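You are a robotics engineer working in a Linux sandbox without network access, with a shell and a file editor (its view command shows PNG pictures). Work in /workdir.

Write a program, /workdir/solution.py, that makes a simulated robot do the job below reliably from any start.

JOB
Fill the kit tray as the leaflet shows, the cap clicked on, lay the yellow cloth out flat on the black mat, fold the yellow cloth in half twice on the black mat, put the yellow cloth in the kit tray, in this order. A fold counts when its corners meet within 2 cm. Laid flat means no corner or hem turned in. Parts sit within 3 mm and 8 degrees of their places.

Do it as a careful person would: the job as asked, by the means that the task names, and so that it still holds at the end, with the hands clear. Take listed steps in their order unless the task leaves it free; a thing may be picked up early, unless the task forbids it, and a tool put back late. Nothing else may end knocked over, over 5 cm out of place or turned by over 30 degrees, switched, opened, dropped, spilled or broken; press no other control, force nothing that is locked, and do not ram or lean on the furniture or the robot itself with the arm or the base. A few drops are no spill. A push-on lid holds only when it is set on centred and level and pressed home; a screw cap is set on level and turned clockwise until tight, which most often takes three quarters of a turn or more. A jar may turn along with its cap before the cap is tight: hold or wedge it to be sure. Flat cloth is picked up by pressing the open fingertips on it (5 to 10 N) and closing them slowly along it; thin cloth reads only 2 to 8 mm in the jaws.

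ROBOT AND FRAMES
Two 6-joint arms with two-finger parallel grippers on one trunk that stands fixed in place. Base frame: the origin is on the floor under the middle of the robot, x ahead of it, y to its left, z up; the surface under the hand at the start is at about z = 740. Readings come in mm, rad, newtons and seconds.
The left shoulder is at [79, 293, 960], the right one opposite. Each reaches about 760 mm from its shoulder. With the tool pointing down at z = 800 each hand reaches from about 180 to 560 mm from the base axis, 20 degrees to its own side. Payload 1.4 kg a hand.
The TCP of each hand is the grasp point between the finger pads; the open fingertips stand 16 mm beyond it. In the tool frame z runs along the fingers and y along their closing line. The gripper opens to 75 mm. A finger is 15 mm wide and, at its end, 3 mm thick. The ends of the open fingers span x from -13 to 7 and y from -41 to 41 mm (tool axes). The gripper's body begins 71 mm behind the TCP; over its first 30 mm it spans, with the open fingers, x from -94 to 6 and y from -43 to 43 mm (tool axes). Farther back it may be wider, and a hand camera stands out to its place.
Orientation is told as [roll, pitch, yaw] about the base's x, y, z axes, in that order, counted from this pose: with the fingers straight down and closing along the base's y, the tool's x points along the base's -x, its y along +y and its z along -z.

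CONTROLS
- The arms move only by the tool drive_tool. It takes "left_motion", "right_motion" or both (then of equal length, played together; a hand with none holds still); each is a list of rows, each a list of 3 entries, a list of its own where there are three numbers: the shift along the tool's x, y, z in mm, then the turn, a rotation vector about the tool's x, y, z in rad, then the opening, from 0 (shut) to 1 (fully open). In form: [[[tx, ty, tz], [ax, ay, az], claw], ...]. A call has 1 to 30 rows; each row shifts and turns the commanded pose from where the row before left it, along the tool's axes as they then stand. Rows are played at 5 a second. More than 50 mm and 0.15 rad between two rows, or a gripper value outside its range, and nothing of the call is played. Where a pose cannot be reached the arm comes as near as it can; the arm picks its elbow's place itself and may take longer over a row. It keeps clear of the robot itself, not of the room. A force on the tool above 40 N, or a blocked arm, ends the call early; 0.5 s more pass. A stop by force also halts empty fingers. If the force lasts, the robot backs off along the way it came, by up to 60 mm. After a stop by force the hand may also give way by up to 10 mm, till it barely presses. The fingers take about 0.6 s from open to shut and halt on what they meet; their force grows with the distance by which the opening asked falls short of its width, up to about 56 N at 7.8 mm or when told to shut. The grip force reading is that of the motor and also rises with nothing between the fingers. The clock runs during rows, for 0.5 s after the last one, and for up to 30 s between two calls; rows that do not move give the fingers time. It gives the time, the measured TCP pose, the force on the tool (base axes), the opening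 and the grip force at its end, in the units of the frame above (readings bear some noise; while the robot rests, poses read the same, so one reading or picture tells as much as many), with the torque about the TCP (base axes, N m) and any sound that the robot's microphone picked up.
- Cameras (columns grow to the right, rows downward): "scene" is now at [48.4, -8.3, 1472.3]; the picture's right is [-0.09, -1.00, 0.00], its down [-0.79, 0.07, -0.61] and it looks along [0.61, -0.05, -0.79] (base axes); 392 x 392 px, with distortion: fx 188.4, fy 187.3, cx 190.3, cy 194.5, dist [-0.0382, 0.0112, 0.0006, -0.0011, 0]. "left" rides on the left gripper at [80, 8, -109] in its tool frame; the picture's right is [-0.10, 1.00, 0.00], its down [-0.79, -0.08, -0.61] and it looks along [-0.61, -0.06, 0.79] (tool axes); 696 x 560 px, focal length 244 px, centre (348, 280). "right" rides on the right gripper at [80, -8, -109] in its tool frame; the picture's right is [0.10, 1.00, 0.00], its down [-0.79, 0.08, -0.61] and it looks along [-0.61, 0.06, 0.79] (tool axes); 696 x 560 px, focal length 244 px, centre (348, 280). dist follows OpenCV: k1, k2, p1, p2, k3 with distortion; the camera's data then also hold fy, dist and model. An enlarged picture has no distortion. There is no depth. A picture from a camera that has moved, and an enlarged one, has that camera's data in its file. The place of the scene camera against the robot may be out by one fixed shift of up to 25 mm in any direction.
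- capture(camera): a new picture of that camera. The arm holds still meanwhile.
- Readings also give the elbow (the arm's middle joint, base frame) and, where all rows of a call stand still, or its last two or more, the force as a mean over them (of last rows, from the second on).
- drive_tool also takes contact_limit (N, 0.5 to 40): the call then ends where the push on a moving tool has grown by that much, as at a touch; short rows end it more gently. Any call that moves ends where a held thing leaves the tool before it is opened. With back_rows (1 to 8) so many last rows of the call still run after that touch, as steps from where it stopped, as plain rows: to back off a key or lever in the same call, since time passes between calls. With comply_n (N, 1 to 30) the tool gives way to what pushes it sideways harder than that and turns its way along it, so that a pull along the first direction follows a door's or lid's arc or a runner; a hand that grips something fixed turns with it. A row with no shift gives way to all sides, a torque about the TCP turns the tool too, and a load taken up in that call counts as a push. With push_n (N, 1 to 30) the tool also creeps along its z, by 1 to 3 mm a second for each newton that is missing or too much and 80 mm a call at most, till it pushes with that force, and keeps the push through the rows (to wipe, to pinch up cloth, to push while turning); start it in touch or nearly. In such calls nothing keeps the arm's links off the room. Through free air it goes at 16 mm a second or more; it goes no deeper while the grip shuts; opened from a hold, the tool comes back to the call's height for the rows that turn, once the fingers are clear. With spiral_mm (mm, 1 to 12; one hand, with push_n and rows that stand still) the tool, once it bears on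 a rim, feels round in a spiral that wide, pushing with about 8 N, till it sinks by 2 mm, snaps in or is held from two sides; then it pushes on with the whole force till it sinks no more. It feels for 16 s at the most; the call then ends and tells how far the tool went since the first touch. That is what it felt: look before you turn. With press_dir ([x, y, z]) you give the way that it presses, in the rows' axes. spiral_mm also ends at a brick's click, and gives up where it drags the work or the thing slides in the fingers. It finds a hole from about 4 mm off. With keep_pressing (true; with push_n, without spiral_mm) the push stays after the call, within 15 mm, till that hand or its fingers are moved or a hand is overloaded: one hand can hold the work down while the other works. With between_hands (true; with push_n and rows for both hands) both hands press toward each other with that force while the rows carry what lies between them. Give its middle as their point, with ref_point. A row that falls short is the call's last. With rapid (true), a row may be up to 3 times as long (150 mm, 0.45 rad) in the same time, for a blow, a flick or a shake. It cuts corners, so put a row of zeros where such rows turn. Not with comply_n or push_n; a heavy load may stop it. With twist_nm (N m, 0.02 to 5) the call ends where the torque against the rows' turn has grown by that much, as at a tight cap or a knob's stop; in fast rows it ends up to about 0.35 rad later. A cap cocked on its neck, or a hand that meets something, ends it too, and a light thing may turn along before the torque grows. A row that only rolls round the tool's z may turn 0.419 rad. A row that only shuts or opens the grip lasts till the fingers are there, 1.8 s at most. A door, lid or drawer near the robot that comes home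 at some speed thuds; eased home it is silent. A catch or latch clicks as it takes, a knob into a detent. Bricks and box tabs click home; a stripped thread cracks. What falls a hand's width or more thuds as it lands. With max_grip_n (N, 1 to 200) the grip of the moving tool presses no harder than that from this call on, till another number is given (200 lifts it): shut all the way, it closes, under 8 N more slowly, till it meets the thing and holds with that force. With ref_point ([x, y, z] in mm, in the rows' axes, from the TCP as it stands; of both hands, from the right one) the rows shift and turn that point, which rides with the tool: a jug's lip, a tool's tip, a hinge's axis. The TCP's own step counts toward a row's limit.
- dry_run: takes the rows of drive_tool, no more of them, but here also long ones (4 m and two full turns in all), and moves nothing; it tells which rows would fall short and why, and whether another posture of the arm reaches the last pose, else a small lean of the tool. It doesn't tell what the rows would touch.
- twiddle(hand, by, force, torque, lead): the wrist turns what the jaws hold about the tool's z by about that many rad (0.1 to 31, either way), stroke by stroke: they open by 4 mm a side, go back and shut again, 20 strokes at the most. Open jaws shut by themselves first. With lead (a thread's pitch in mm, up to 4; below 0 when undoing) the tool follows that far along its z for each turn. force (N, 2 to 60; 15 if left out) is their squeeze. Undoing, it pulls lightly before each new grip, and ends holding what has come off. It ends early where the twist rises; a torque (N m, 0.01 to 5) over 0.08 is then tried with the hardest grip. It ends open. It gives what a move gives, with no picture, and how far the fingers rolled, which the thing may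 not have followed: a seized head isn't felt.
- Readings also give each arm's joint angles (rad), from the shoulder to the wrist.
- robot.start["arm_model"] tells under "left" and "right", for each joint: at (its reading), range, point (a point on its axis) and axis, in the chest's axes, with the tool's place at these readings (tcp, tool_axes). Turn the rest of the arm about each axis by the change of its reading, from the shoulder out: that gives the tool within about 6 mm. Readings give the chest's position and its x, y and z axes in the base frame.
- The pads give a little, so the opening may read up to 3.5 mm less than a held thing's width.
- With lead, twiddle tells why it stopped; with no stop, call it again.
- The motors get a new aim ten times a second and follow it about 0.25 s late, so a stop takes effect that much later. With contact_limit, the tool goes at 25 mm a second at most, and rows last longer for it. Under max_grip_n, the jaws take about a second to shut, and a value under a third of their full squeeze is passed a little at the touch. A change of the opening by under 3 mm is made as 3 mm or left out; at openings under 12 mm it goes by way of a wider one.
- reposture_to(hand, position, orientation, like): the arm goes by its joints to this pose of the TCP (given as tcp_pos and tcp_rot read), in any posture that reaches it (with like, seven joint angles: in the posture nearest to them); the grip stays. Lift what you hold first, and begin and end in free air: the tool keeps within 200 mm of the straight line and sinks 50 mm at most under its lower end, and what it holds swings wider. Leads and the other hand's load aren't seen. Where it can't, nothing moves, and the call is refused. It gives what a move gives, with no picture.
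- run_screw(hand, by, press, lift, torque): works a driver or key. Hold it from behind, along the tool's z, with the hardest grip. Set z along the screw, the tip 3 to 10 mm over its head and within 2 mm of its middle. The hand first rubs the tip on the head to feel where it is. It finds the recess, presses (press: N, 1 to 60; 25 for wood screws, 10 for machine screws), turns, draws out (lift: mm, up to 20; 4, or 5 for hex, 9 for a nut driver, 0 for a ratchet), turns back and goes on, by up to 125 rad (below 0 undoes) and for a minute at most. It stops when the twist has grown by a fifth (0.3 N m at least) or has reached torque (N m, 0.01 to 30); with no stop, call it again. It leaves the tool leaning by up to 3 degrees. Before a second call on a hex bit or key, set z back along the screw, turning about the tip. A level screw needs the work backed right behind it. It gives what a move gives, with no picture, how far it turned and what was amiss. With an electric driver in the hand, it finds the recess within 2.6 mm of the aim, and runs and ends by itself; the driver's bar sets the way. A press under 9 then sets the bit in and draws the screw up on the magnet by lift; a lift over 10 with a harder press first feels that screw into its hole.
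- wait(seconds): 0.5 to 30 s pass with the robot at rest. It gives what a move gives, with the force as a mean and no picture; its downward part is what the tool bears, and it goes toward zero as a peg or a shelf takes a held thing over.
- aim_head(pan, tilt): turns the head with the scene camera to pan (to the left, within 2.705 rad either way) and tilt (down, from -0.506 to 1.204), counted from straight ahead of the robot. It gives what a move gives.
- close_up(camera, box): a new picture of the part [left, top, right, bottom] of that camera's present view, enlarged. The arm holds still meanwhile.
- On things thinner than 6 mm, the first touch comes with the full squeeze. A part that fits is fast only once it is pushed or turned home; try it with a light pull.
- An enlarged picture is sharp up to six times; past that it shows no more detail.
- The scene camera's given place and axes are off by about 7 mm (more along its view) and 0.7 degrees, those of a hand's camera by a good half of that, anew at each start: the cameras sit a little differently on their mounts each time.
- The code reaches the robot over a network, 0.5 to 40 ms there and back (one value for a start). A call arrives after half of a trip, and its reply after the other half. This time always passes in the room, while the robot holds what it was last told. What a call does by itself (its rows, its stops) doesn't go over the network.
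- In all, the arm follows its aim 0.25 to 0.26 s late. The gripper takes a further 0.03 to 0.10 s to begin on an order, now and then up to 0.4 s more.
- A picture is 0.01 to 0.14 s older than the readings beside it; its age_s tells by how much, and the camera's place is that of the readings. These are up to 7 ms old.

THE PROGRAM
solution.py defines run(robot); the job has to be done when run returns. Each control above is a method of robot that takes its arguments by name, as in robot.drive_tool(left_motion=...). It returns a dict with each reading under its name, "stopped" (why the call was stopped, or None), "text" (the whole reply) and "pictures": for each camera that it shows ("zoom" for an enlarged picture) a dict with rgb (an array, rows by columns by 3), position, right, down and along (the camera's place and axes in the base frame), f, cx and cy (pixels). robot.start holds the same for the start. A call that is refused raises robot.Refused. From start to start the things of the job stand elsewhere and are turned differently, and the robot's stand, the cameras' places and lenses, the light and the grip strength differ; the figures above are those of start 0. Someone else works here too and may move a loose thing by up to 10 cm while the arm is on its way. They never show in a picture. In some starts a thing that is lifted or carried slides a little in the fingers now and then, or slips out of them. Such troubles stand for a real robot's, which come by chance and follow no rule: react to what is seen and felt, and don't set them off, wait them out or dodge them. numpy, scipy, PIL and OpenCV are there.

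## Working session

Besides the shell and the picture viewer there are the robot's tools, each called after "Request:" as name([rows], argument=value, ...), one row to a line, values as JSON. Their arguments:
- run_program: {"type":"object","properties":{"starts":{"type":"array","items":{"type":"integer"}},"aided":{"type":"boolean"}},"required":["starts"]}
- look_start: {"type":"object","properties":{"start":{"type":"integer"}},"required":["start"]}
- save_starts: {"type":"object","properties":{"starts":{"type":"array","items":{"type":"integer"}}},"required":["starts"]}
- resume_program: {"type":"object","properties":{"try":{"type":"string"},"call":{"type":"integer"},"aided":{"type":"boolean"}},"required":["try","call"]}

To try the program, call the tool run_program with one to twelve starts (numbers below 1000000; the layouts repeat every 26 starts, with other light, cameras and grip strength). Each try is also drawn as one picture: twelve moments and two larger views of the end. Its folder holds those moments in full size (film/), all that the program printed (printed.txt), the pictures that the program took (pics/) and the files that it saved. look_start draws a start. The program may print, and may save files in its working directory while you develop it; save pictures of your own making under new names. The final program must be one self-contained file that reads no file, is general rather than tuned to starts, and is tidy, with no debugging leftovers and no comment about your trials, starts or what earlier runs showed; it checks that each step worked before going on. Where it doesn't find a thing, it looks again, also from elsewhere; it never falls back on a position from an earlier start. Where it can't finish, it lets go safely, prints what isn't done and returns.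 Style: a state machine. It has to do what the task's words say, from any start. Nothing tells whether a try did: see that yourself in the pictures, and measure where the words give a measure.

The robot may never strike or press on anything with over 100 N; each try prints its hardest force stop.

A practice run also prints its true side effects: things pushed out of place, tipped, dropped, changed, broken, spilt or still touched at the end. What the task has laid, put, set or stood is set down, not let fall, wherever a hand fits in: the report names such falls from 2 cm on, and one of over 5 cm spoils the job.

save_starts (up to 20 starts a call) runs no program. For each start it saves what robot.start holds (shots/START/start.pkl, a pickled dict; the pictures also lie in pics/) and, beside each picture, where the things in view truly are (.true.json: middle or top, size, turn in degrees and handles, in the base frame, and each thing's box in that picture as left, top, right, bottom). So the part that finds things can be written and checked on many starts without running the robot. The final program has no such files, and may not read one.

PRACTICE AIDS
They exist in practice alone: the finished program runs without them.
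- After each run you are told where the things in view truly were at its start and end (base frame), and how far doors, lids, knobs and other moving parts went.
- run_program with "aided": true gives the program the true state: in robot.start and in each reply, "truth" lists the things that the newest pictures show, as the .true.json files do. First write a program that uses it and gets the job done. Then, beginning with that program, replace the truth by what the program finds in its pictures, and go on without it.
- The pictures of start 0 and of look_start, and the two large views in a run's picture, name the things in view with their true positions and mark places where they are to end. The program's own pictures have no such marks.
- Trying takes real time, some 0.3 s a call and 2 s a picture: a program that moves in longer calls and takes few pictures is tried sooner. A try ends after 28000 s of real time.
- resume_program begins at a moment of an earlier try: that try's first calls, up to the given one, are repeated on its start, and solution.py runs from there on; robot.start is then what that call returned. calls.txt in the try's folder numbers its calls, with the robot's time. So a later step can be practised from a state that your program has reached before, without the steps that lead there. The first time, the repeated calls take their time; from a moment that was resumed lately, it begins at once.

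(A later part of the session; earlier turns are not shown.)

```bash
cd /workdir; cat src/20_arm.py src/30_rig.py
```

```text
# ---------------------------------------------------------------- one arm

class Arm:
    """An arm's kinematics, with the errors of its readings as they are learnt from pictures."""

    # Joint offsets, give of the joints under the hand's weight, the arm's mount, the camera's mount.
    USUAL = np.r_[np.zeros(6), 0, 0.02, 0.03, 0.11, 0.11, 0, np.zeros(12)]
    SPREAD = np.r_[0.015, 0.015, 0.025, 0.05, 0.03, 0.07, 1e-4, 0.015, 0.02, 0.04, 0.05, 0.03,
                   20, 20, 8, 0.015, 0.02, 0.02, 5, 4, 5, 0.008, 0.008, 0.008]
    PLAY = np.r_[[0.8] * 3, [0.002] * 3]
    STIFFNESS = np.array([80, 80, 80, 20, 20, 20]) * 1000.0
    # Balls (x, y, z, radius in the tool's axes) that cover the hand behind its fingertips, and its camera.
    HAND = np.array([[-20, -20, -45, 26], [-20, 20, -45, 26], [-18, -24, -88, 30], [-18, 24, -88, 30],
                     [-68, -24, -88, 30], [-68, 24, -88, 30], [-44, 0, -130, 38], [-44, 0, -170, 38], [-44, 0, -225, 40],
                     [10, 0, -135, 16], [45, 0, -125, 16], [86, 0, -116, 26]], float)

    def __init__(self, name, start):
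        model = start["arm_model"][name]
        self.name, self.side = name, 1 if name == "left" else -1
        self.joints = [i for i, axis in enumerate(model["axis"]) if any(axis)]
        chest = np.array(start["chest position"], float)
        self.axis = unit(np.array(model["axis"])[self.joints])
        self.point = np.array(model["point"])[self.joints] + chest
        self.home = np.array(model["at"])[self.joints]
        self.limits = np.array(model["range"])[self.joints]
        self.rest = (np.array(model["tcp"]) + chest, Rotation.from_matrix(np.array(model["tool_axes"]).T).as_matrix())
        self.base = self.point[0, :2]
        self.measure_links()
        self.error = self.USUAL.copy()
        self.doubt = np.diag(self.SPREAD ** 2)
        self.sightings, self.tip_rays = [], None
        self.q = self.home.copy()
        self.update(start)
        view = View(start["pictures"][name])
        position, axes = self.reading
        self.mount = (axes.T @ (view.position - position), axes.T @ view.axes)
        self.friction = np.array([3.0, 11.0, 7.0, 5.0, 6.0, 4.0]) / 1000
        self.claw = self.gap / FULL_GAP
        self.rest_here()

    def rest_here(self):
        """Go on from where the hand is; the robot's own commanded pose is then known only roughly."""
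        self.aim, self.lead = self.q.copy(), np.zeros(6)
        self.command, self.in_step = self.reading, False

    def row_to(self, q, claw):
        """The next row for drive_tool; it leads each moving joint by as much as its friction holds it back."""
        moved = q - self.aim
        self.lead = self.lead + np.minimum(np.abs(moved) / 0.004, 1) * (self.friction * np.sign(moved) - self.lead)
        self.aim, self.claw = q, float(np.clip(claw, 0, 1))
        step = twist_between(self.command, self.chain(np.clip(q + self.lead, *self.limits.T))[:2])
        step = step / max(1, norm(step[:3]) / 48, norm(step[3:]) / 0.145)
        axes, self.command = self.command[1], shifted(self.command, step)
        return [(step[:3] @ axes).tolist(), (step[3:] @ axes).tolist(), self.claw]

    def give(self, q, force):
        """How far the joints' aims must lie beyond a touch at q for the hand to push with this force."""
        position, _, axes, points = self.true_chain(q)
        return np.cross(axes, position - points) @ force / self.STIFFNESS

    def measure_links(self):
        position, tool = self.rest
        wrist = self.point[5] + self.axis[5] * ((self.point[4] - self.point[5]) @ self.axis[5])
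        self.wrist = (wrist - position) @ tool
        self.lengths = norm(np.diff(np.vstack([self.point[1:4], wrist]), axis=0))
        self.home_angles = self.link_angles(position, tool)[0]
        nudged = [self.link_angles(*self.chain(q)[:2])[0] for q in self.home + 0.05 * np.eye(6)]
        self.senses = np.sign(np.diag(wrap(nudged - self.home_angles)))

    def update(self, reply):
        name = self.name
        axes = Rotation.from_euler("xyz", reply[name + "_tcp_rot"]).as_matrix() @ TOOL_DOWN
        self.reading = (np.array(reply[name + "_tcp_pos"], float), axes)
        self.q = self.solve(self.reading, np.array(reply[name + "_joint angles"])[self.joints], self.chain)[0]
        self.gap = float(reply[name + "_finger_gap"])
        self.force = np.array(reply[name + "_contact_force"], float)

    def chain(self, q):
        """TCP, tool axes, joint axes and joint points as the robot itself reckons them."""
        turn, shift = np.eye(3), np.zeros(3)
        axes, points = np.empty((6, 3)), np.empty((6, 3))
        for i, angle in enumerate(q - self.home):
            axes[i], points[i] = turn @ self.axis[i], turn @ self.point[i] + shift
            turn = turn @ rot(self.axis[i] * angle)
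            shift = points[i] - turn @ self.point[i]
        return turn @ self.rest[0] + shift, turn @ self.rest[1], axes, points

    def levers(self, q):
        position, tool, axes, points = self.chain(q)
        arms = (position + tool @ [-25, 0, -130] - points) / 1000
        return axes[:, 1] * arms[:, 0] - axes[:, 0] * arms[:, 1]

    def true_chain(self, q):
        """The same in the world, where they truly are."""
        e = self.error
        position, tool, axes, points = self.chain(q + e[:6] + e[6:12] * self.levers(q))
        turn, pivot = rot(e[15:18]), self.point[0]
        return (turn @ (position - pivot) + pivot + e[12:15], turn @ tool, axes @ turn.T,
                (points - pivot) @ turn.T + pivot + e[12:15])

    def solve(self, pose, q, chain):
        """Joint angles near q for a pose, and whether they reach it."""
        weight = np.array([1, 1, 1, 200, 200, 200.0])
        for _ in range(25):
            position, tool, axes, points = chain(q)
            miss = twist_between((position, tool), pose) * weight
            if np.abs(miss).max() < 0.05:
                return q, True
            slope = np.vstack([np.cross(axes, position - points).T, axes.T]) * weight[:, None]
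            step = np.linalg.solve(slope.T @ slope + 20 * np.eye(6), slope.T @ miss)
            moved = np.clip(q + step / max(1, np.abs(step).max() / 0.5), *self.limits.T)
            if np.abs(moved - q).max() < 2e-4:
                return moved, np.abs(miss).max() < 0.3
            q = moved
        return q, False

    def link_angles(self, position, tool):
        """The angles that the links make for any number of poses, and whether the arm is long enough."""
        wrist = position + tool @ self.wrist - self.point[0]
        azimuth = np.arctan2(wrist[..., 1], wrist[..., 0])
        out = np.stack([np.cos(azimuth), np.sin(azimuth), 0 * azimuth], -1)
        across = np.cross(UP, out)
        fingers = tool[..., 2]
        bend = np.sum(fingers * across, -1)
        hand = unit(fingers - bend[..., None] * across)
        hinge = np.cross(across, hand)
        upper, fore, palm = self.lengths
        span = wrist - palm * hand + self.point[0] - self.point[1, 2] * UP
        span = np.sum((span - np.r_[self.base, 0]) * out, -1) - norm(self.point[1, :2] - self.base), span[..., 2]
        cosine = (span[0] ** 2 + span[1] ** 2 - upper ** 2 - fore ** 2) / (2 * upper * fore)
        elbow = np.arccos(np.clip(cosine, -1, 1))
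        shoulder = np.arctan2(*span) - np.arctan2(fore * np.sin(elbow), upper + fore * np.cos(elbow))
        pitch = np.arctan2(np.sum(hand * out, -1), hand[..., 2]) - shoulder - elbow
        roll = np.arctan2(-np.sum(hinge * tool[..., 1], -1), np.sum(hinge * tool[..., 0], -1))
        return np.stack([azimuth, shoulder, elbow, pitch, np.arcsin(np.clip(bend, -1, 1)), roll], -1), np.abs(cosine) < 1

    def rough_joints(self, position, tool):
        """Joint readings, to a degree or so, for any number of true poses, and the room that they leave."""
        turn = rot(self.error[15:18])
        position = (position - self.point[0] - self.error[12:15]) @ turn + self.point[0]
        angles, within = self.link_angles(position, turn.T @ tool)
        q = self.home + self.senses * wrap(angles - self.home_angles) - self.error[:6]
        return q, np.where(within, self.room(q), -1.0)

    def reach(self, pose, margin=0.06):
        """Joint readings that truly give this pose with room to spare, or None."""
        q, room = self.rough_joints(*pose)
        if room < margin - 0.1:
            return None
        q, reached = self.solve(pose, np.clip(q, *self.limits.T), self.true_chain)
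        return q if reached and self.room(q) >= margin else None

    def room(self, q):
        """How far the joints are from their ends, and the elbow from being stretched."""
        ends = np.minimum(q - self.limits[:, 0], self.limits[:, 1] - q)
        return np.minimum(ends.min(-1), q[..., 2] - 0.3)

    @property
    def pose(self):
        return self.true_chain(self.q)[:2]

    @property
    def goal(self):
        """Where the hand was last sent."""
        return self.true_chain(self.aim)[:2]

    @property
    def camera_mount(self):
        return shifted(self.mount, self.error[18:])

    def camera(self, pose):
        position, axes = self.camera_mount
        return pose[0] + pose[1] @ position, pose[1] @ axes

    def joints_in(self, view):
        """The joint readings at which a picture of this hand's camera was taken."""
        axes = view.axes @ self.mount[1].T
        return self.solve((view.position - axes @ self.mount[0], axes), self.q, self.chain)[0]

    def camera_slope(self, q):
        """The camera's pose, and how it changes with each of the errors."""
        position, tool, axes, points = self.true_chain(q)
        camera = self.camera((position, tool))
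        joints = np.vstack([np.cross(axes, camera[0] - points).T, axes.T])
        base = np.eye(6)
        base[:3, 3:] = np.cross(np.eye(3), camera[0] - points[0]).T
        return camera, np.hstack([joints, joints * self.levers(q), base, np.kron(np.eye(2), tool)])

    def slack(self, q):
        """About how far, as an angle, the camera may be from where it is reckoned."""
        slope = self.camera_slope(q)[1]
        spread = np.sqrt(np.diag(slope @ self.doubt @ slope.T) + self.PLAY ** 2)
        return max(norm(spread[:3]) / 300, norm(spread[3:]))

    def learn(self, q, camera, information):
        play = np.diag(self.PLAY ** 2)
        self.sightings.append((q, camera, np.linalg.solve(np.eye(6) + information @ play, information)))
        self.refit()

    def refit(self):
        for _ in range(3):
            normal = np.diag(self.SPREAD ** -2.0)
            pull = normal @ (self.USUAL - self.error)
            for q, camera, information in self.sightings:
                reckoned, slope = self.camera_slope(q)
                miss = twist_between(reckoned, camera)
                weighted = slope.T @ information / (1 + miss @ information @ miss / 30)
                normal, pull = normal + weighted @ slope, pull + weighted @ miss
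            if self.tip_rays is not None:
                miss = self.tip_misfit(self.error[18:])
                slope = np.zeros((len(miss), len(self.error)))
                slope[:, 18:] = np.array([(self.tip_misfit(self.error[18:] + d) - miss) / 1e-4
                                          for d in np.eye(6) * 1e-4]).T
                normal, pull = normal + slope.T @ slope, pull - slope.T @ miss
            self.doubt = np.linalg.inv(normal)
            self.error = self.error + self.doubt @ pull

    def tip_directions(self, twist):
        """Where the open fingertips' near corners lie for a camera that sits off its mount by twist."""
        position, axes = shifted(self.mount, twist)
        local = (np.array([[6.0, -38.7, TIP], [6.0, 38.7, TIP]]) - position) @ axes
        return local[:, :2] / local[:, 2:]

    def tip_misfit(self, twist):
        return (self.tip_directions(twist) - self.tip_rays).ravel() / 0.001

    def fingers(self, gap):
        """Corner points, in the tool's axes, of the two fingers and of the gripper's body."""
        finger = np.array([[6, 0, TIP], [6, 3, TIP], [-13, 0, TIP], [-13, 3, TIP],
                           [8, 0, -62], [8, 20, -62], [-50, 0, -62], [-50, 20, -62]]) + [0, gap / 2, 0]
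        body = np.array(list(itertools.product([8, -94], [-58, 58], [-62, -135])), float)
        return finger, finger * [1, -1, 1], body

    def outline(self, pose, gap=FULL_GAP):
        """Points on the fingers, the gripper's body and the camera, in the world."""
        camera = self.mount[0] + np.array(list(itertools.product([-22, 22], repeat=3)))
        return pose[0] + np.vstack(self.fingers(gap) + (camera,)) @ pose[1].T

    def hulls(self):
        """Point sets whose convex hulls cover the whole arm as it stands."""
        position, tool, _, points = self.true_chain(self.q)
        cube = np.array(list(itertools.product([-1, 1], repeat=3)), float)
        hulls = [position + part @ tool.T for part in self.fingers(self.gap)]
        mount = position + tool @ [-10, 0, -125]
        links = [(points[0], points[1], 50), (points[1], points[2], 42), (points[2], points[3], 50),
                 (points[3], points[4], 42), (points[4], position + tool @ [-44, 0, -100], 32),
                 (mount, position + tool @ self.mount[0], 20)]
        return hulls + [np.vstack([a + cube * size, b + cube * size]) for a, b, size in links]

    def balls(self, q):
        """Centres and radii of balls that cover the arm."""
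        position, tool, _, points = self.true_chain(q)
        links = np.vstack([np.linspace(points[1], points[2], 5), np.linspace(points[2], points[3], 7)[1:], points[4]])
        return (np.vstack([links, position + self.HAND[:, :3] @ tool.T, position]),
                np.r_[np.full(len(links) - 1, 42.0), 50, self.HAND[:, 3], 25])


def ball_gap(first, second):
    return (norm(first[0][:, None] - second[0]) - first[1][:, None] - second[1]).min()


# ---------------------------------------------------------------- both arms and the cameras

class Rig:
    """Moves the arms to true poses and takes pictures whose camera poses are true."""

    def __init__(self, robot):
        self.robot = robot
        self.arms = [Arm(name, robot.start) for name in HANDS]
        self.left, self.right = self.arms
        self.reply = robot.start
        self.mat = None
        self.scene = robot.start["pictures"]["scene"]
        self.scene_error = np.zeros(6)
        self.obstacles = {}

    def other(self, arm):
        return self.right if arm is self.left else self.left

    def heard(self, reply):
        self.reply = reply
        for arm in self.arms:
            arm.update(reply)
        return reply

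    def play(self, paths, claws=None, **options):
        """Drive along paths of joint readings of equal length; True if the call ran to its end."""
        count = len(next(iter(paths.values())))
        for first in range(0, count, 30):
            motions = {}
            for arm, path in paths.items():
                claw = np.broadcast_to((claws or {}).get(arm, arm.claw), count)
< truncated lines 294-318 >
...np.zeros(6), not self.reply["stopped"]

    @staticmethod
    def joint_path(arm, poses):
        path = []
        for pose in poses:
            q = arm.reach(pose, -0.02)
            if q is None:
                raise Trouble(f"the {arm.name} hand cannot reach {np.round(pose[0])}")
            path.append(q)
        return path

    def move(self, goals, step=20.0, claws=None, **options):
        """Move hands in straight lines through their lists of poses, in step with each other."""
        poses = {arm: [] for arm in goals}
        starts = {arm: arm.goal for arm in goals}
        for ends in zip(*goals.values()):
            twists = {arm: twist_between(starts[arm], end) for arm, end in zip(goals, ends)}
            count = max(max(norm(t[:3]) / step, norm(t[3:]) / min(0.105, step / 150)) for t in twists.values())
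            count = max(int(np.ceil(count)), 1)
            for arm, end in zip(goals, ends):
                poses[arm] += [shifted(starts[arm], twists[arm] * (i + 1) / count) for i in range(count)]
                starts[arm] = end
        return self.play({arm: self.joint_path(arm, poses[arm]) for arm in goals}, claws, **options)

    def line(self, arm, *poses, step=20.0, claw=None, **options):
        return self.move({arm: poses}, step, None if claw is None else {arm: claw}, **options)

    def shift(self, arm, offset, **options):
        position, axes = arm.goal
        return self.line(arm, (position + offset, axes), **options)

    def grip(self, claws, rows=4, **options):
        return self.play({arm: [arm.aim] * rows for arm in claws}, claws, **options)

    def settle(self, *arms, within=2.0):
        """Lead the joints on until friction no longer keeps the hands off their aims."""
        for _ in range(4):
            off = [arm for arm in arms if norm(arm.pose[0] - arm.goal[0]) > within]
            for arm in off:
                arm.lead = arm.lead + np.clip(arm.aim - arm.q, -0.02, 0.02)
            if not off or not self.play({arm: [arm.aim] for arm in off}):
                return

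    def swing_path(self, arm, start, end, step):
        """A path by the joints that sinks no lower than the line between its ends."""
        heights = [arm.true_chain(q)[0][2] for q in (start, end)]
        for count in itertools.count(1):
            path = [start + (end - start) * i / count for i in range(count + 1)]
            poses = [arm.chain(q)[:2] for q in path]
            twists = np.array([twist_between(a, b) for a, b in zip(poses, poses[1:])])
            if norm(twists[:, :3]).max() < step and norm(twists[:, 3:]).max() < 0.105:
                break
        for i in range(1, count):
            position, axes = arm.true_chain(path[i])[:2]
            lack = heights[0] + (heights[1] - heights[0]) * i / count - position[2]
            raised = arm.reach((position + UP * lack, axes), -0.02) if lack > 0 else None
            path[i] = path[i] if raised is None else raised
        return path[1:]

    def in_turns(self, left, right):
        """The two arms' paths, with pauses where they would come too near each other; None if there is no way."""
        balls = [[arm.balls(q) for q in path] for arm, path in zip(self.arms, (left, right))]
        gaps = np.array([[ball_gap(a, b) for b in balls[1]] for a in balls[0]])
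        least = min(20.0, gaps[0, 0] - 1, gaps[-1, -1] - 1)
        ways = {(0, 0): []}
        for i, j in zip(*np.nonzero(gaps >= least)):
            before = [ways[cell] for cell in ((i - 1, j), (i, j - 1), (i - 1, j - 1)) if cell in ways]
            if before:
                ways[i, j] = min(before, key=len) + [(i, j)]
        way = ways.get((len(left) - 1, len(right) - 1))
        return way and {self.left: [left[i] for i, _ in way], self.right: [right[j] for _, j in way]}

    def swing(self, goals, step=34.0, claws=None):
        """Take hands through free air to joint readings."""
        self.sync(*goals)
        paths = self.in_turns(*[[arm.aim] + (self.swing_path(arm, arm.aim, goals[arm], step) if arm in goals else [])
                                for arm in self.arms])
        if paths is None:
            raise Trouble("the arms are in each other's way")
        if not self.play({arm: paths[arm] for arm in goals}, claws):
            raise Trouble("an arm was stopped on its way: " + str(self.reply["stopped"]))
        for arm in goals:
            lag = np.clip(arm.aim - arm.q, -0.01, 0.01) * arm.lead / arm.friction
            arm.friction = np.clip(arm.friction + 0.15 * lag * arm.in_step, 0.001, 0.03)

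    def park(self, *arms):
        """Swing the arms out to their sides, high above the bench."""
        self.swing({arm: np.array([-1.15, -0.1, 1.8, 1.35, 1.57, 0.0]) for arm in arms})

    def clearance(self, positions, axes, ignore=(), wall=None):
        """For any number of hand poses, how far the hand keeps from the bench, the trunk and what stands about.

        A wall (a point and a normal) is an upright plane that the hand has to stay in front of."""
        centres = positions[..., None, :] + Arm.HAND[:, :3] @ np.swapaxes(axes, -1, -2)
        beam = self.shelf().max(0)
        gaps = [centres[..., 2] - TABLE_Z, norm(np.maximum(centres - beam, 0)[..., ::2]), norm(centres[..., :2]) - 90]
        gaps += [norm(centres[..., :2] - arm.base) - 75 for arm in self.arms]
        if wall is not None:
            gaps.append((centres[..., :2] - wall[0]) @ wall[1])
        for name, (frame, half, height) in self.obstacles.items():
            if name not in ignore:
                beyond = np.concatenate([np.abs(frame.local(centres)) - half, centres[..., 2:] - TABLE_Z - height], -1)
                gaps.append(norm(np.maximum(beyond, 0)))
        return (np.min(gaps, 0) - Arm.HAND[:, 3]).min(-1)

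    def allows(self, arm, positions, axes, room=0.12, clear=12.0, **options):
        return (arm.rough_joints(positions, axes)[1] > room) & (self.clearance(positions, axes, **options) > clear)

    def apart(self, left, right):
        """The gap between the two arms at these joint readings."""
        return ball_gap(self.left.balls(left), self.right.balls(right))

    def hand_view(self, arm, box=None, learn=True):
        if box is None:
            view = View(self.robot.capture(camera=arm.name)["pictures"][arm.name])
        else:
            view = View(self.robot.close_up(camera=arm.name, box=[int(v) for v in box])["pictures"]["zoom"])
        q = arm.joints_in(view)
        view.hand = arm.true_chain(q)[:2]
        view.position, view.axes = arm.camera(view.hand)
        for part in arm.fingers(arm.gap):
            view.hide(view.hand[0] + part @ view.hand[1].T, view.f * 0.012)
        if learn and self.learn_from(arm, q, view):
            view.hand = arm.true_chain(q)[:2]
            view.position, view.axes = arm.camera(view.hand)
        return view

    def learn_from(self, arm, q, view):
        """Improve the arm's calibration by the mat's edges in a picture."""
        slack = 2 * arm.slack(q)
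        guesses = [None]
        if slack > 0.05:
            guesses += [np.r_[0, 0, 0, turn] for turn in np.vstack([np.eye(3), -np.eye(3)]) * slack / 3]
        fits = [fit_to_mat(view, self.mat, min(slack, 0.08), guess) for guess in guesses]
        camera, information, counts = max(fits, key=lambda fit: fit[2].sum())
        enough = np.sum(counts >= 10) >= 3 and counts.sum() >= 80 if slack > 0.05 else counts.sum() >= 25
        if enough:
            arm.learn(q, camera, information)
        return enough

    def aim_head(self, xy):
        offset = at(xy) - self.scene["position"]
        self.heard(self.robot.aim_head(pan=heading(offset), tilt=float(np.arctan2(-offset[2], norm(offset[:2])))))
        self.scene = self.robot.capture(camera="scene")["pictures"]["scene"]

    def scene_view(self, points=None):
        """An undistorted picture of the scene camera, enlarged round these points."""
        whole = View(self.scene)
        size = np.array(whole.gray.shape[::-1])
        box = np.r_[0, 0, size]
        if points is not None:
            pixels = whole.project(points, shifted((whole.position, whole.axes), self.scene_error))
            half = np.clip(np.ptp(pixels, axis=0).max() / 2 + 2, size.min() / 12, size.min() / 2)
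            middle = np.clip((pixels.min(0) + pixels.max(0)) / 2, half, size - half)
            box = np.r_[middle - half, middle + half]
        view = View(self.robot.close_up(camera="scene", box=[int(round(v)) for v in box])["pictures"]["zoom"])
        view.position, view.axes = shifted((view.position, view.axes), self.scene_error)
        for arm in self.arms:
            for hull in arm.hulls():
                view.hide(hull)
        view.hide(self.shelf(12))
        return view

    def shelf(self, margin=0):
        """Corners of the beam that carries the two arms."""
        shift = np.mean([arm.error[12:15] for arm in self.arms], 0)
        top = self.left.point[0, 2] - 20
        return shift + np.array(list(itertools.product([-120, 160 + margin], [-420, 420], [top - 60, top])))

    def locate_mat(self):
        """Find the mat with the scene camera and calibrate that camera on it."""
        for spot in ([430, 0], [430, 250], [430, -250]):
            self.aim_head(spot)
            self.mat = find_mat(self.scene_view(at(Frame(spot, 0).world(box_corners([330, 560])))))
            if self.mat is None:
                continue
            self.aim_head(self.mat.world([80, 60]))
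            view = self.scene_view(at(self.mat.world(box_corners(MAT_HALF + 50))))
            camera, _, counts = fit_to_mat(view, self.mat, 0.02)
            if np.sum(counts >= 10) >= 3:
                self.scene_error = twist_between((view.position, view.axes), camera)
                return
        raise Trouble("the black mat was not found")

    def survey_poses(self, arm, count):
        """Joint readings, as unlike as can be, from which the hand's camera sees much of the mat."""
        generator = np.random.default_rng(0)
        outline = at(polygon_samples(self.mat.world(box_corners(MAT_HALF)), 8)[0])
        candidates = []
        for _ in range(4000):
            xy = arm.base + generator.uniform(230, 620) * towards(
                heading(self.mat.xy - arm.base) + generator.uniform(-0.9, 0.9))
            yaw = heading(xy - arm.base) + generator.uniform(-1.4, 1.4)
            pose = (at(xy, generator.uniform(150, 300)),
                    hand_axes(yaw, generator.uniform(-0.3, 0.8)) @ rot([generator.uniform(-0.45, 0.45), 0, 0]))
            position, axes = arm.camera(pose)
            local = (outline - position) @ axes
            u, v = (local[:, :2] / np.maximum(local[:, 2:], 1)).T
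            seen = (np.abs(u) < 1.25) & (v > -1.0) & (v < np.where(np.abs(u) < 0.6, 0.0, 0.3))
            hand = arm.outline(pose)
            if (seen.reshape(4, -1).sum(1).min() < 3 or seen.sum() < 22 or hand[:, 2].min() < TABLE_Z + 130
                    or hand[:, 0].min() < 190 or self.mat.local(hand)[:, 0].max() > 300):
                continue
            q = arm.reach(pose, 0.15)
            if q is not None:
                candidates.append((q, arm.camera_slope(q)[1] / arm.PLAY[:, None]))
            if len(candidates) >= 90:
                break
        normal, chosen = np.linalg.inv(arm.doubt), []
        while candidates and len(chosen) < count:
            gains = [np.linalg.slogdet(normal + slope.T @ slope)[1] for _, slope in candidates]
            q, slope = candidates.pop(int(np.argmax(gains)))
            normal = normal + slope.T @ slope
            chosen.append(q)
        return chosen

    def locate_fingers(self, arm):
        """Learn how the camera sits on the hand from the fingertips, held up before the room's walls."""
        brightest = 0
        for swing, wrist in itertools.product((0.0, 0.4, -0.5, -1.0), (0.2, -0.3)):
            self.swing({arm: np.array([swing, -0.3, 1.9, wrist, 1.57, 0.0])}, claws={arm: 1.0})
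            view = self.hand_view(arm, [248, 190, 448, 350], learn=False)
            brightest = np.maximum(brightest, view.gray)
            arm.tip_rays = fingertip_rays(brightest, view, arm.tip_directions(np.zeros(6)))
            if arm.tip_rays is not None:
                return arm.refit()
        raise Trouble(f"the {arm.name} camera does not show its fingertips")

    def calibrate(self, arm):
        """Look at the mat from several postures; gives the pictures, with their true camera poses."""
        poses, views = self.survey_poses(arm, 7), []
        while poses:
            q = poses.pop(int(np.argmin([np.abs(q - arm.aim).max() for q in poses])))
            self.swing({arm: q})
            views.append((arm.q.copy(), self.hand_view(arm)))
        if len(arm.sightings) < 4:
            raise Trouble(f"the {arm.name} camera does not show the mat")
        for q, view in views:
            view.position, view.axes = arm.camera(arm.true_chain(q)[:2])
            view.position, view.axes = fit_to_mat(view, self.mat, 0.01)[0]
        return [view for _, view in views]


def fingertip_rays(gray, view, expected):
    """Directions, in the camera's axes, of the two fingertips where they stand before a light ground."""
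    gray = cv2.GaussianBlur(gray, (0, 0), 1.0)
    dark, light = np.percentile(gray[-len(gray) // 5:], 10), np.percentile(gray, 75)
    shade = np.clip((gray - dark) / (light - dark) * 2.5 - 0.4, 0, 1)
    size = int(0.04 * view.f)
    half = size // 2
    v, u = np.mgrid[-5 * size:5 * size + 1, -3 * size:3 * size + 1]
    rays = []
    for side, ray in zip((-1, 1), expected):
        # A fingertip is the point of a long dark wedge that leans inwards.
        across, near = u * side, np.maximum(np.abs(u), np.abs(v)) <= size
        finger = (v > 2) & (across > 0.05 * v - 3) & (across < 0.5 * v)
        ground = near & ((v < -3) | (across < -0.3 * v - size / 3) | (across > v + size / 3))
        kernel = ground / ground.sum() - finger / finger.sum() - (finger & near) / (finger & near).sum()
        score = cv2.filter2D(shade, -1, kernel.astype(np.float32))
        score[:, np.abs((np.arange(gray.shape[1]) - view.centre[0]) / view.f - ray[0]) > 0.1] = 0
        score[:size] = score[-size:] = 0
        row, column = np.unravel_index(score.argmax(), score.shape)
        if score[row, column] < 0.75:
            return None
        patch = shade[row - half:row + half, column - half:column + half] < 0.5
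        labels = ndimage.label(patch)[0]
        rows, columns = np.nonzero(patch & (labels == labels[-1, half + side * half // 4]))
        if len(rows) == 0 or rows.min() == 0:
            return None
        point = rows < rows.min() + 0.008 * view.f
        tip = np.array([column + columns[point].mean(), row + rows.min() - 0.5]) - half
        rays.append((tip - view.centre) / view.f)
    spread = np.abs(np.diff(rays - expected, axis=0))
    return np.array(rays) if (spread < [0.07, 0.02]).all() else None
```

```bash
cd /workdir; sed -n 25,62p src/30_rig.py; cat src/55_cloth_sight.py src/60_cloth_moves.py
```

```text
    def play(self, paths, claws=None, **options):
        """Drive along paths of joint readings of equal length; True if the call ran to its end."""
        count = len(next(iter(paths.values())))
        for first in range(0, count, 30):
            motions = {}
            for arm, path in paths.items():
                claw = np.broadcast_to((claws or {}).get(arm, arm.claw), count)
                motions[arm.name + "_motion"] = [arm.row_to(*row) for row in list(zip(path, claw))[first:first + 30]]
            reply = self.heard(self.robot.drive_tool(**motions, **options))
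            short = "out of reach" in reply["text"] and any(norm(arm.pose[0] - arm.goal[0]) > 25 for arm in paths)
            if reply["stopped"] or short or "push_n" in options or "comply_n" in options:
                for arm in paths:
                    arm.rest_here()
            if reply["stopped"] or short:
                return False
        return True

    def sync(self, *arms):
        """In free air, give the robot an absolute aim so that its commanded pose is known again."""
        for arm in arms:
            if arm.in_step:
                continue
            position, axes = arm.chain(arm.aim)[:2]
            angles = Rotation.from_matrix(axes @ TOOL_DOWN).as_euler("xyz")
            like = np.zeros(7)
            like[arm.joints] = arm.aim
            try:
                self.heard(self.robot.reposture_to(hand=arm.name, position=position.tolist(),
                                                   orientation=angles.tolist(), like=like.tolist()))
            except self.robot.Refused:
                continue
            arm.command, arm.lead, arm.in_step = (position, axes), np.zeros(6), not self.reply["stopped"]

    @staticmethod
    def joint_path(arm, poses):
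        path = []
        for pose in poses:

# ---------------------------------------------------------------- seeing cloth

def yellowness(rgb):
    return (np.minimum(rgb[..., 0], 1.5 * rgb[..., 1]) - rgb[..., 2] - np.maximum(rgb[..., 1] - rgb[..., 0], 0)) / (rgb.mean(-1) + 30)


def resample(contour, step=1.0):
    """Evenly spaced points along a closed contour."""
    closed = np.vstack([contour, contour[:1]])
    way = np.r_[0, np.cumsum(norm(np.diff(closed, axis=0)))]
    marks = np.arange(0, way[-1] - step / 2, step)
    return np.stack([np.interp(marks, way, values) for values in closed.T], -1)


def area(contour):
    return cross2(contour, np.roll(contour, -1, 0)).sum() / 2


def cloth_outline(view, height=1.0):
    """The counter-clockwise outline of the largest yellow thing, taken to lie at this height, or None."""
    zoom = 3
    shade = cv2.resize(yellowness(view.rgb), None, fx=zoom, fy=zoom, interpolation=cv2.INTER_CUBIC)
    mask = cv2.morphologyEx((shade > 0.6).astype(np.uint8), cv2.MORPH_OPEN, np.ones((3, 3)))
    contours = cv2.findContours(mask, cv2.RETR_EXTERNAL, cv2.CHAIN_APPROX_NONE)[0]
    outlines = [view.on_table((contour[:, 0] + 0.5) / zoom - 0.5, height) for contour in contours]
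    outline = max(outlines, key=lambda points: abs(area(points)), default=None)
    if outline is None or abs(area(outline)) < 2500:
        return None
    outline = ndimage.gaussian_filter1d(outline, 1.5, axis=0, mode="wrap")
    return resample(outline if area(outline) > 0 else outline[::-1])


class Corner:
    """A jutting point of an outline, with the lines of the two edges that meet there."""

    def __init__(self, outline, index):
        self.index, self.xy = index, outline[index]
        lines, self.waver = [], 0.0
        for sense in (1, -1):
            points = outline[(index + sense * np.arange(4, 22)) % len(outline)]
            middle = points.mean(0)
            along = np.linalg.svd(points - middle)[2][0]
            along = along * np.sign(along @ (middle - self.xy))
            self.waver = max(self.waver, np.std(cross2(along, points - middle)))
            lines.append((middle, along))
        (a, self.ahead), (b, self.behind) = lines
        self.angle = (heading(self.behind) - heading(self.ahead)) % (2 * np.pi)
        self.inward = towards(heading(self.ahead) + self.angle / 2)
        apex = a + self.ahead * cross2(b - a, self.behind) / max(cross2(self.ahead, self.behind), 0.05)
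        self.blunt = norm(outline - apex).min()
        self.trueness = float(np.exp(-((self.angle - np.pi / 2) / 0.35) ** 2 - (self.blunt / 1.5) ** 2 - (self.waver / 0.6) ** 2))


def find_corners(outline):
    before, after = np.roll(outline, 9, 0) - outline, np.roll(outline, -9, 0) - outline
    bend = np.arctan2(cross2(-before, after), np.sum(-before * after, -1))
    peaks = (bend == ndimage.maximum_filter1d(bend, 21, mode="wrap")) & (bend > 0.45)
    return [Corner(outline, index) for index in np.flatnonzero(peaks)]


def pinch_spot(view, near, outward, line, opening):
    """The place farthest out along outward, round near, where both open fingertips land on the cloth, or None."""
    steps = np.arange(-100, 101.0)
    cells = near + np.stack(np.meshgrid(steps, steps, indexing="ij"), -1)
    pixels = view.project(at(cells, 2))
    cloth = (sample(yellowness(view.rgb), pixels) > 0.6) & view.sees(pixels)
    depth = ndimage.distance_transform_edt(ndimage.binary_closing(cloth, iterations=2))
    firm = np.min([ndimage.shift(depth, line * share * opening, order=1) for share in (-0.5, 0, 0.5)], 0) >= 9
    firm &= norm(cells - near) < 65
    return cells[firm][(cells[firm] @ outward).argmax()] if firm.any() else None

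# ---------------------------------------------------------------- handling cloth

PINCH_GAP = 50.0


def tcp_for(tips, axes):
    """The TCP that puts the lowest point of the shut fingertips at tips."""
    return tips - axes @ [-3.0, 0.0, TIP] + UP * 10 * np.abs(axes[..., 2, :1])


def walls(spots):
    """For each of two hands at {arm: point}, the plane midway between them."""
    if len(spots) == 1:
        return dict.fromkeys(spots)
    middle = np.mean([spot[:2] for spot in spots.values()], 0)
    return {arm: (middle, unit(spot[:2] - middle)) for arm, spot in spots.items()}


class ClothHands:
    """Pinches cloth and carries it along paths of the fingertips."""

    TURN, TILT, ROLL = grid(np.arange(-4, 5) * 0.2, np.arange(-9, 13) * 0.1, np.arange(-4, 5) * 0.24)
    SWIVELS = Rotation.from_euler("ZXY", np.stack([TURN, ROLL, -TILT], -1)).as_matrix()

    def __init__(self, rig):
        self.rig = rig
        self.yaw, self.axes, self.bite = {}, {}, {}

    def tip(self, arm):
        position, axes = arm.goal
        return position - tcp_for(np.zeros(3), axes)

    def postures(self, arm, xy, closing=None, wall=None, height=0.0):
        """Ways to pinch at xy as (cost, yaw, axes, joints), the best first; closing is the wished line."""
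        turn, tilt = grid(np.arange(-1.8, 1.81, 0.1), np.arange(-0.2, 0.95, 0.1))
        yaw = heading(xy - arm.base) + turn
        axes = hand_axes(yaw, tilt)
        good = np.all([self.rig.allows(arm, tcp_for(at(xy, height + h), axes), axes, wall=wall) for h in (0, 50)], 0)
        cost = 0.5 * np.abs(tilt) + 0.1 * turn ** 2
        if closing is not None:
            cost = cost + 2 * (towards(yaw) @ closing) ** 2
        best = {}
        for i in sorted(np.flatnonzero(good), key=cost.__getitem__):
            best.setdefault(turn[i], i)
        joints = arm.rough_joints(tcp_for(at(xy, height), axes), axes)[0]
        return [(cost[i], yaw[i], axes[i], joints[i]) for i in best.values()]

    def plan(self, spots, closings=None):
        """The cost and the postures for pinching at {arm: xy}, or None."""
        options = [self.postures(arm, spots[arm], (closings or {}).get(arm), wall) for arm, wall in walls(spots).items()]
        choices = sorted(itertools.product(*options), key=lambda choice: sum(way[0] for way in choice))
        for choice in choices[:150]:
            ways = dict(zip(spots, choice))
            if len(ways) == 1 or self.rig.apart(ways[self.rig.left][3], ways[self.rig.right][3]) > 25:
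                return sum(way[0] for way in choice), ways
        return None

    def pose(self, arm, xy, height):
        return tcp_for(at(xy, height), self.axes[arm]), self.axes[arm]

    def slide(self, strokes, push, gaps=None, rows=7, others=None):
        """Press the fingertips on the bench and draw them along {arm: (from, to)} while the jaws go through gaps."""
        paths = dict(others or {})
        for arm, (start, end) in strokes.items():
            touches = self.rig.joint_path(arm, [self.pose(arm, xy, 2) for xy in np.linspace(start, end, rows + 1)])
            paths[arm] = [q + arm.give(q, -UP * push) for q in touches]
        claws = None if gaps is None else dict.fromkeys(strokes, np.linspace(*gaps, rows + 1) / FULL_GAP)
        return self.rig.play(paths, claws)

    def hover(self, spots, height, **options):
        self.rig.move({arm: [self.pose(arm, xy, height)] for arm, xy in spots.items()}, **options)

    def approach(self, spots, ways, opening):
        for arm in spots:
            self.yaw[arm], self.axes[arm] = ways[arm][1:3]
        self.rig.swing({arm: self.rig.joint_path(arm, [self.pose(arm, xy, 60)])[0] for arm, xy in spots.items()},
                       claws=dict.fromkeys(spots, opening / FULL_GAP))

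    def pinch(self, spots, opening, push=6.0, yielding=None):
        """Pinch the cloth at {arm: xy}, while a hand that holds it already gives slack; True if all hold it."""
        rig, still = self.rig, {arm: (xy, xy) for arm, xy in spots.items()}
        self.hover(spots, 16, claws=dict.fromkeys(spots, opening / FULL_GAP))
        rig.settle(*spots, within=2.5)
        self.hover(spots, 2, step=6)
        self.slide(still, push, rows=2)
        others = {}
        if yielding is not None:
            start = self.tip(yielding)[:2]
            slack = unit(next(iter(spots.values())) - start) * opening / 2
            others[yielding] = rig.joint_path(yielding, [self.pose(yielding, start + slack * min(i / 5, 1), 8) for i in range(1, 9)])
        if not self.slide(still, push, (opening, 0), others=others):
            rig.sync(*spots)
            self.slide(still, push, (0, 0), 4)
        self.hover(spots, 8, claws=dict.fromkeys(spots, 0))
        return self.holds(*spots)

    def take(self, arm, near, outward, opening=42.0, yielding=None):
        """With the hand hovering near it, pinch the point of the cloth that juts outward; True if it holds."""
        for attempt in range(3):
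            view = self.rig.hand_view(arm, learn=False)
            spot = pinch_spot(view, near, outward, unit(self.axes[arm][:2, 1]), opening)
            if spot is None:
                return False
            self.hover({arm: spot}, 50, claws={arm: opening / FULL_GAP})
            if self.pinch({arm: spot}, opening, yielding=yielding):
                self.bite[arm] = opening
                return True
            opening, near, yielding = opening + 10, spot, None
            self.hover({arm: spot}, 60, claws={arm: opening / FULL_GAP})
        return False

    def spread(self, outward, opening=PINCH_GAP):
        """Let go by undoing the pinch: press on the cloth and draw the outer fingers along {arm: outward}."""
        self.axes = {arm: arm.goal[1] for arm in outward}
        spots = {arm: self.tip(arm)[:2] for arm in outward}
        ends = {}
        for arm, axes in self.axes.items():
            ends[arm] = spots[arm] + axes[:2, 1] * np.sign(axes[:2, 1] @ outward[arm]) * (opening / 2 + 5)
        self.hover(spots, 2, step=6)
        self.slide({arm: (xy, xy) for arm, xy in spots.items()}, 4, rows=2)
        self.slide({arm: (spots[arm], ends[arm]) for arm in spots}, 4, (0, opening + 8))
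        self.hover(ends, 4)
        self.hover(ends, 50)

    def holds(self, *arms):
        return all(0.5 < arm.gap < 25 for arm in arms)

    def carry_axes(self, arm, tip, turn, wall=None):
        """The hand's possible axes at a point of a path, and what they cost in twist of the pinched cloth."""
        axes = rot_z(self.yaw[arm] + turn) @ self.SWIVELS @ rot_z(-self.yaw[arm]) @ self.axes[arm]
        cost = self.TURN ** 2 + 0.5 * self.TILT ** 2 + 0.5 * self.ROLL ** 2
        return axes, np.where(self.rig.allows(arm, tcp_for(tip, axes), axes, 0.16, 13, wall=wall), cost, np.inf)

    def carry(self, paths, turn=0.0, level=False, trail=None, step=20.0, **options):
        """Take the fingertips along {arm: points} while the hands turn.

        Level ends with both fingertips equally high; with trail, the fingers lean that way to lay the ridge over."""
        points = np.array([[self.tip(arm)] + list(path) for arm, path in paths.items()])
        way = np.r_[0, np.cumsum(norm(np.diff(points, axis=1)).max(0) + 1e-6)]
        marks = np.concatenate([np.linspace(a, b, int((b - a) / 50) + 2)[1:] for a, b in zip(way, way[1:])])
        tips = {arm: np.stack([np.interp(marks, way, values) for values in path.T], -1) for arm, path in zip(paths, points)}
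        goals = {}
        for arm in paths:
            before, total, steps = arm.goal[1][None], np.zeros(1), []
            for i, mark in enumerate(marks):
                wall = walls({other: tips[other][i] for other in paths})[arm]
                axes, cost = self.carry_axes(arm, tips[arm][i], turn * mark / way[-1], wall)
                if level and i == len(marks) - 1:
                    cost = np.where(self.ROLL == 0, cost + 8 * self.TURN ** 2, np.inf)
                if trail is not None:
                    lean = self.ROLL * (left_of(towards(self.yaw[arm])) @ trail)
                    cost = cost + 30 * (self.TURN ** 2 + self.TILT ** 2) - lean * (0.5 + 4 * (i == len(marks) - 1))
                axes, cost = axes[cost < np.inf], cost[cost < np.inf]
                if len(cost) == 0:
                    raise Trouble(f"the {arm.name} hand cannot reach {np.round(tips[arm][i])}")
                sums = total + 4 * (3 - axes.reshape(-1, 9) @ before.reshape(-1, 9).T)
                steps.append((axes, sums.argmin(1)))
                before, total = axes, sums.min(1) + cost
            index, goals[arm] = total.argmin(), []
            for tip, (axes, back) in zip(tips[arm][::-1], steps[::-1]):
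                goals[arm].insert(0, (tcp_for(tip, axes[index]), axes[index]))
                index = back[index]
            self.yaw[arm], self.axes[arm] = self.yaw[arm] + turn, rot_z(turn) @ self.axes[arm]
        if not self.rig.move(goals, step, **options):
            raise Trouble("a hand was stopped: " + str(self.rig.reply["stopped"]))

    def let_go(self, *arms, opening=PINCH_GAP):
        self.rig.grip(dict.fromkeys(arms, opening / FULL_GAP), 3)
        self.carry({arm: [self.tip(arm) + UP * 70] for arm in arms})
```

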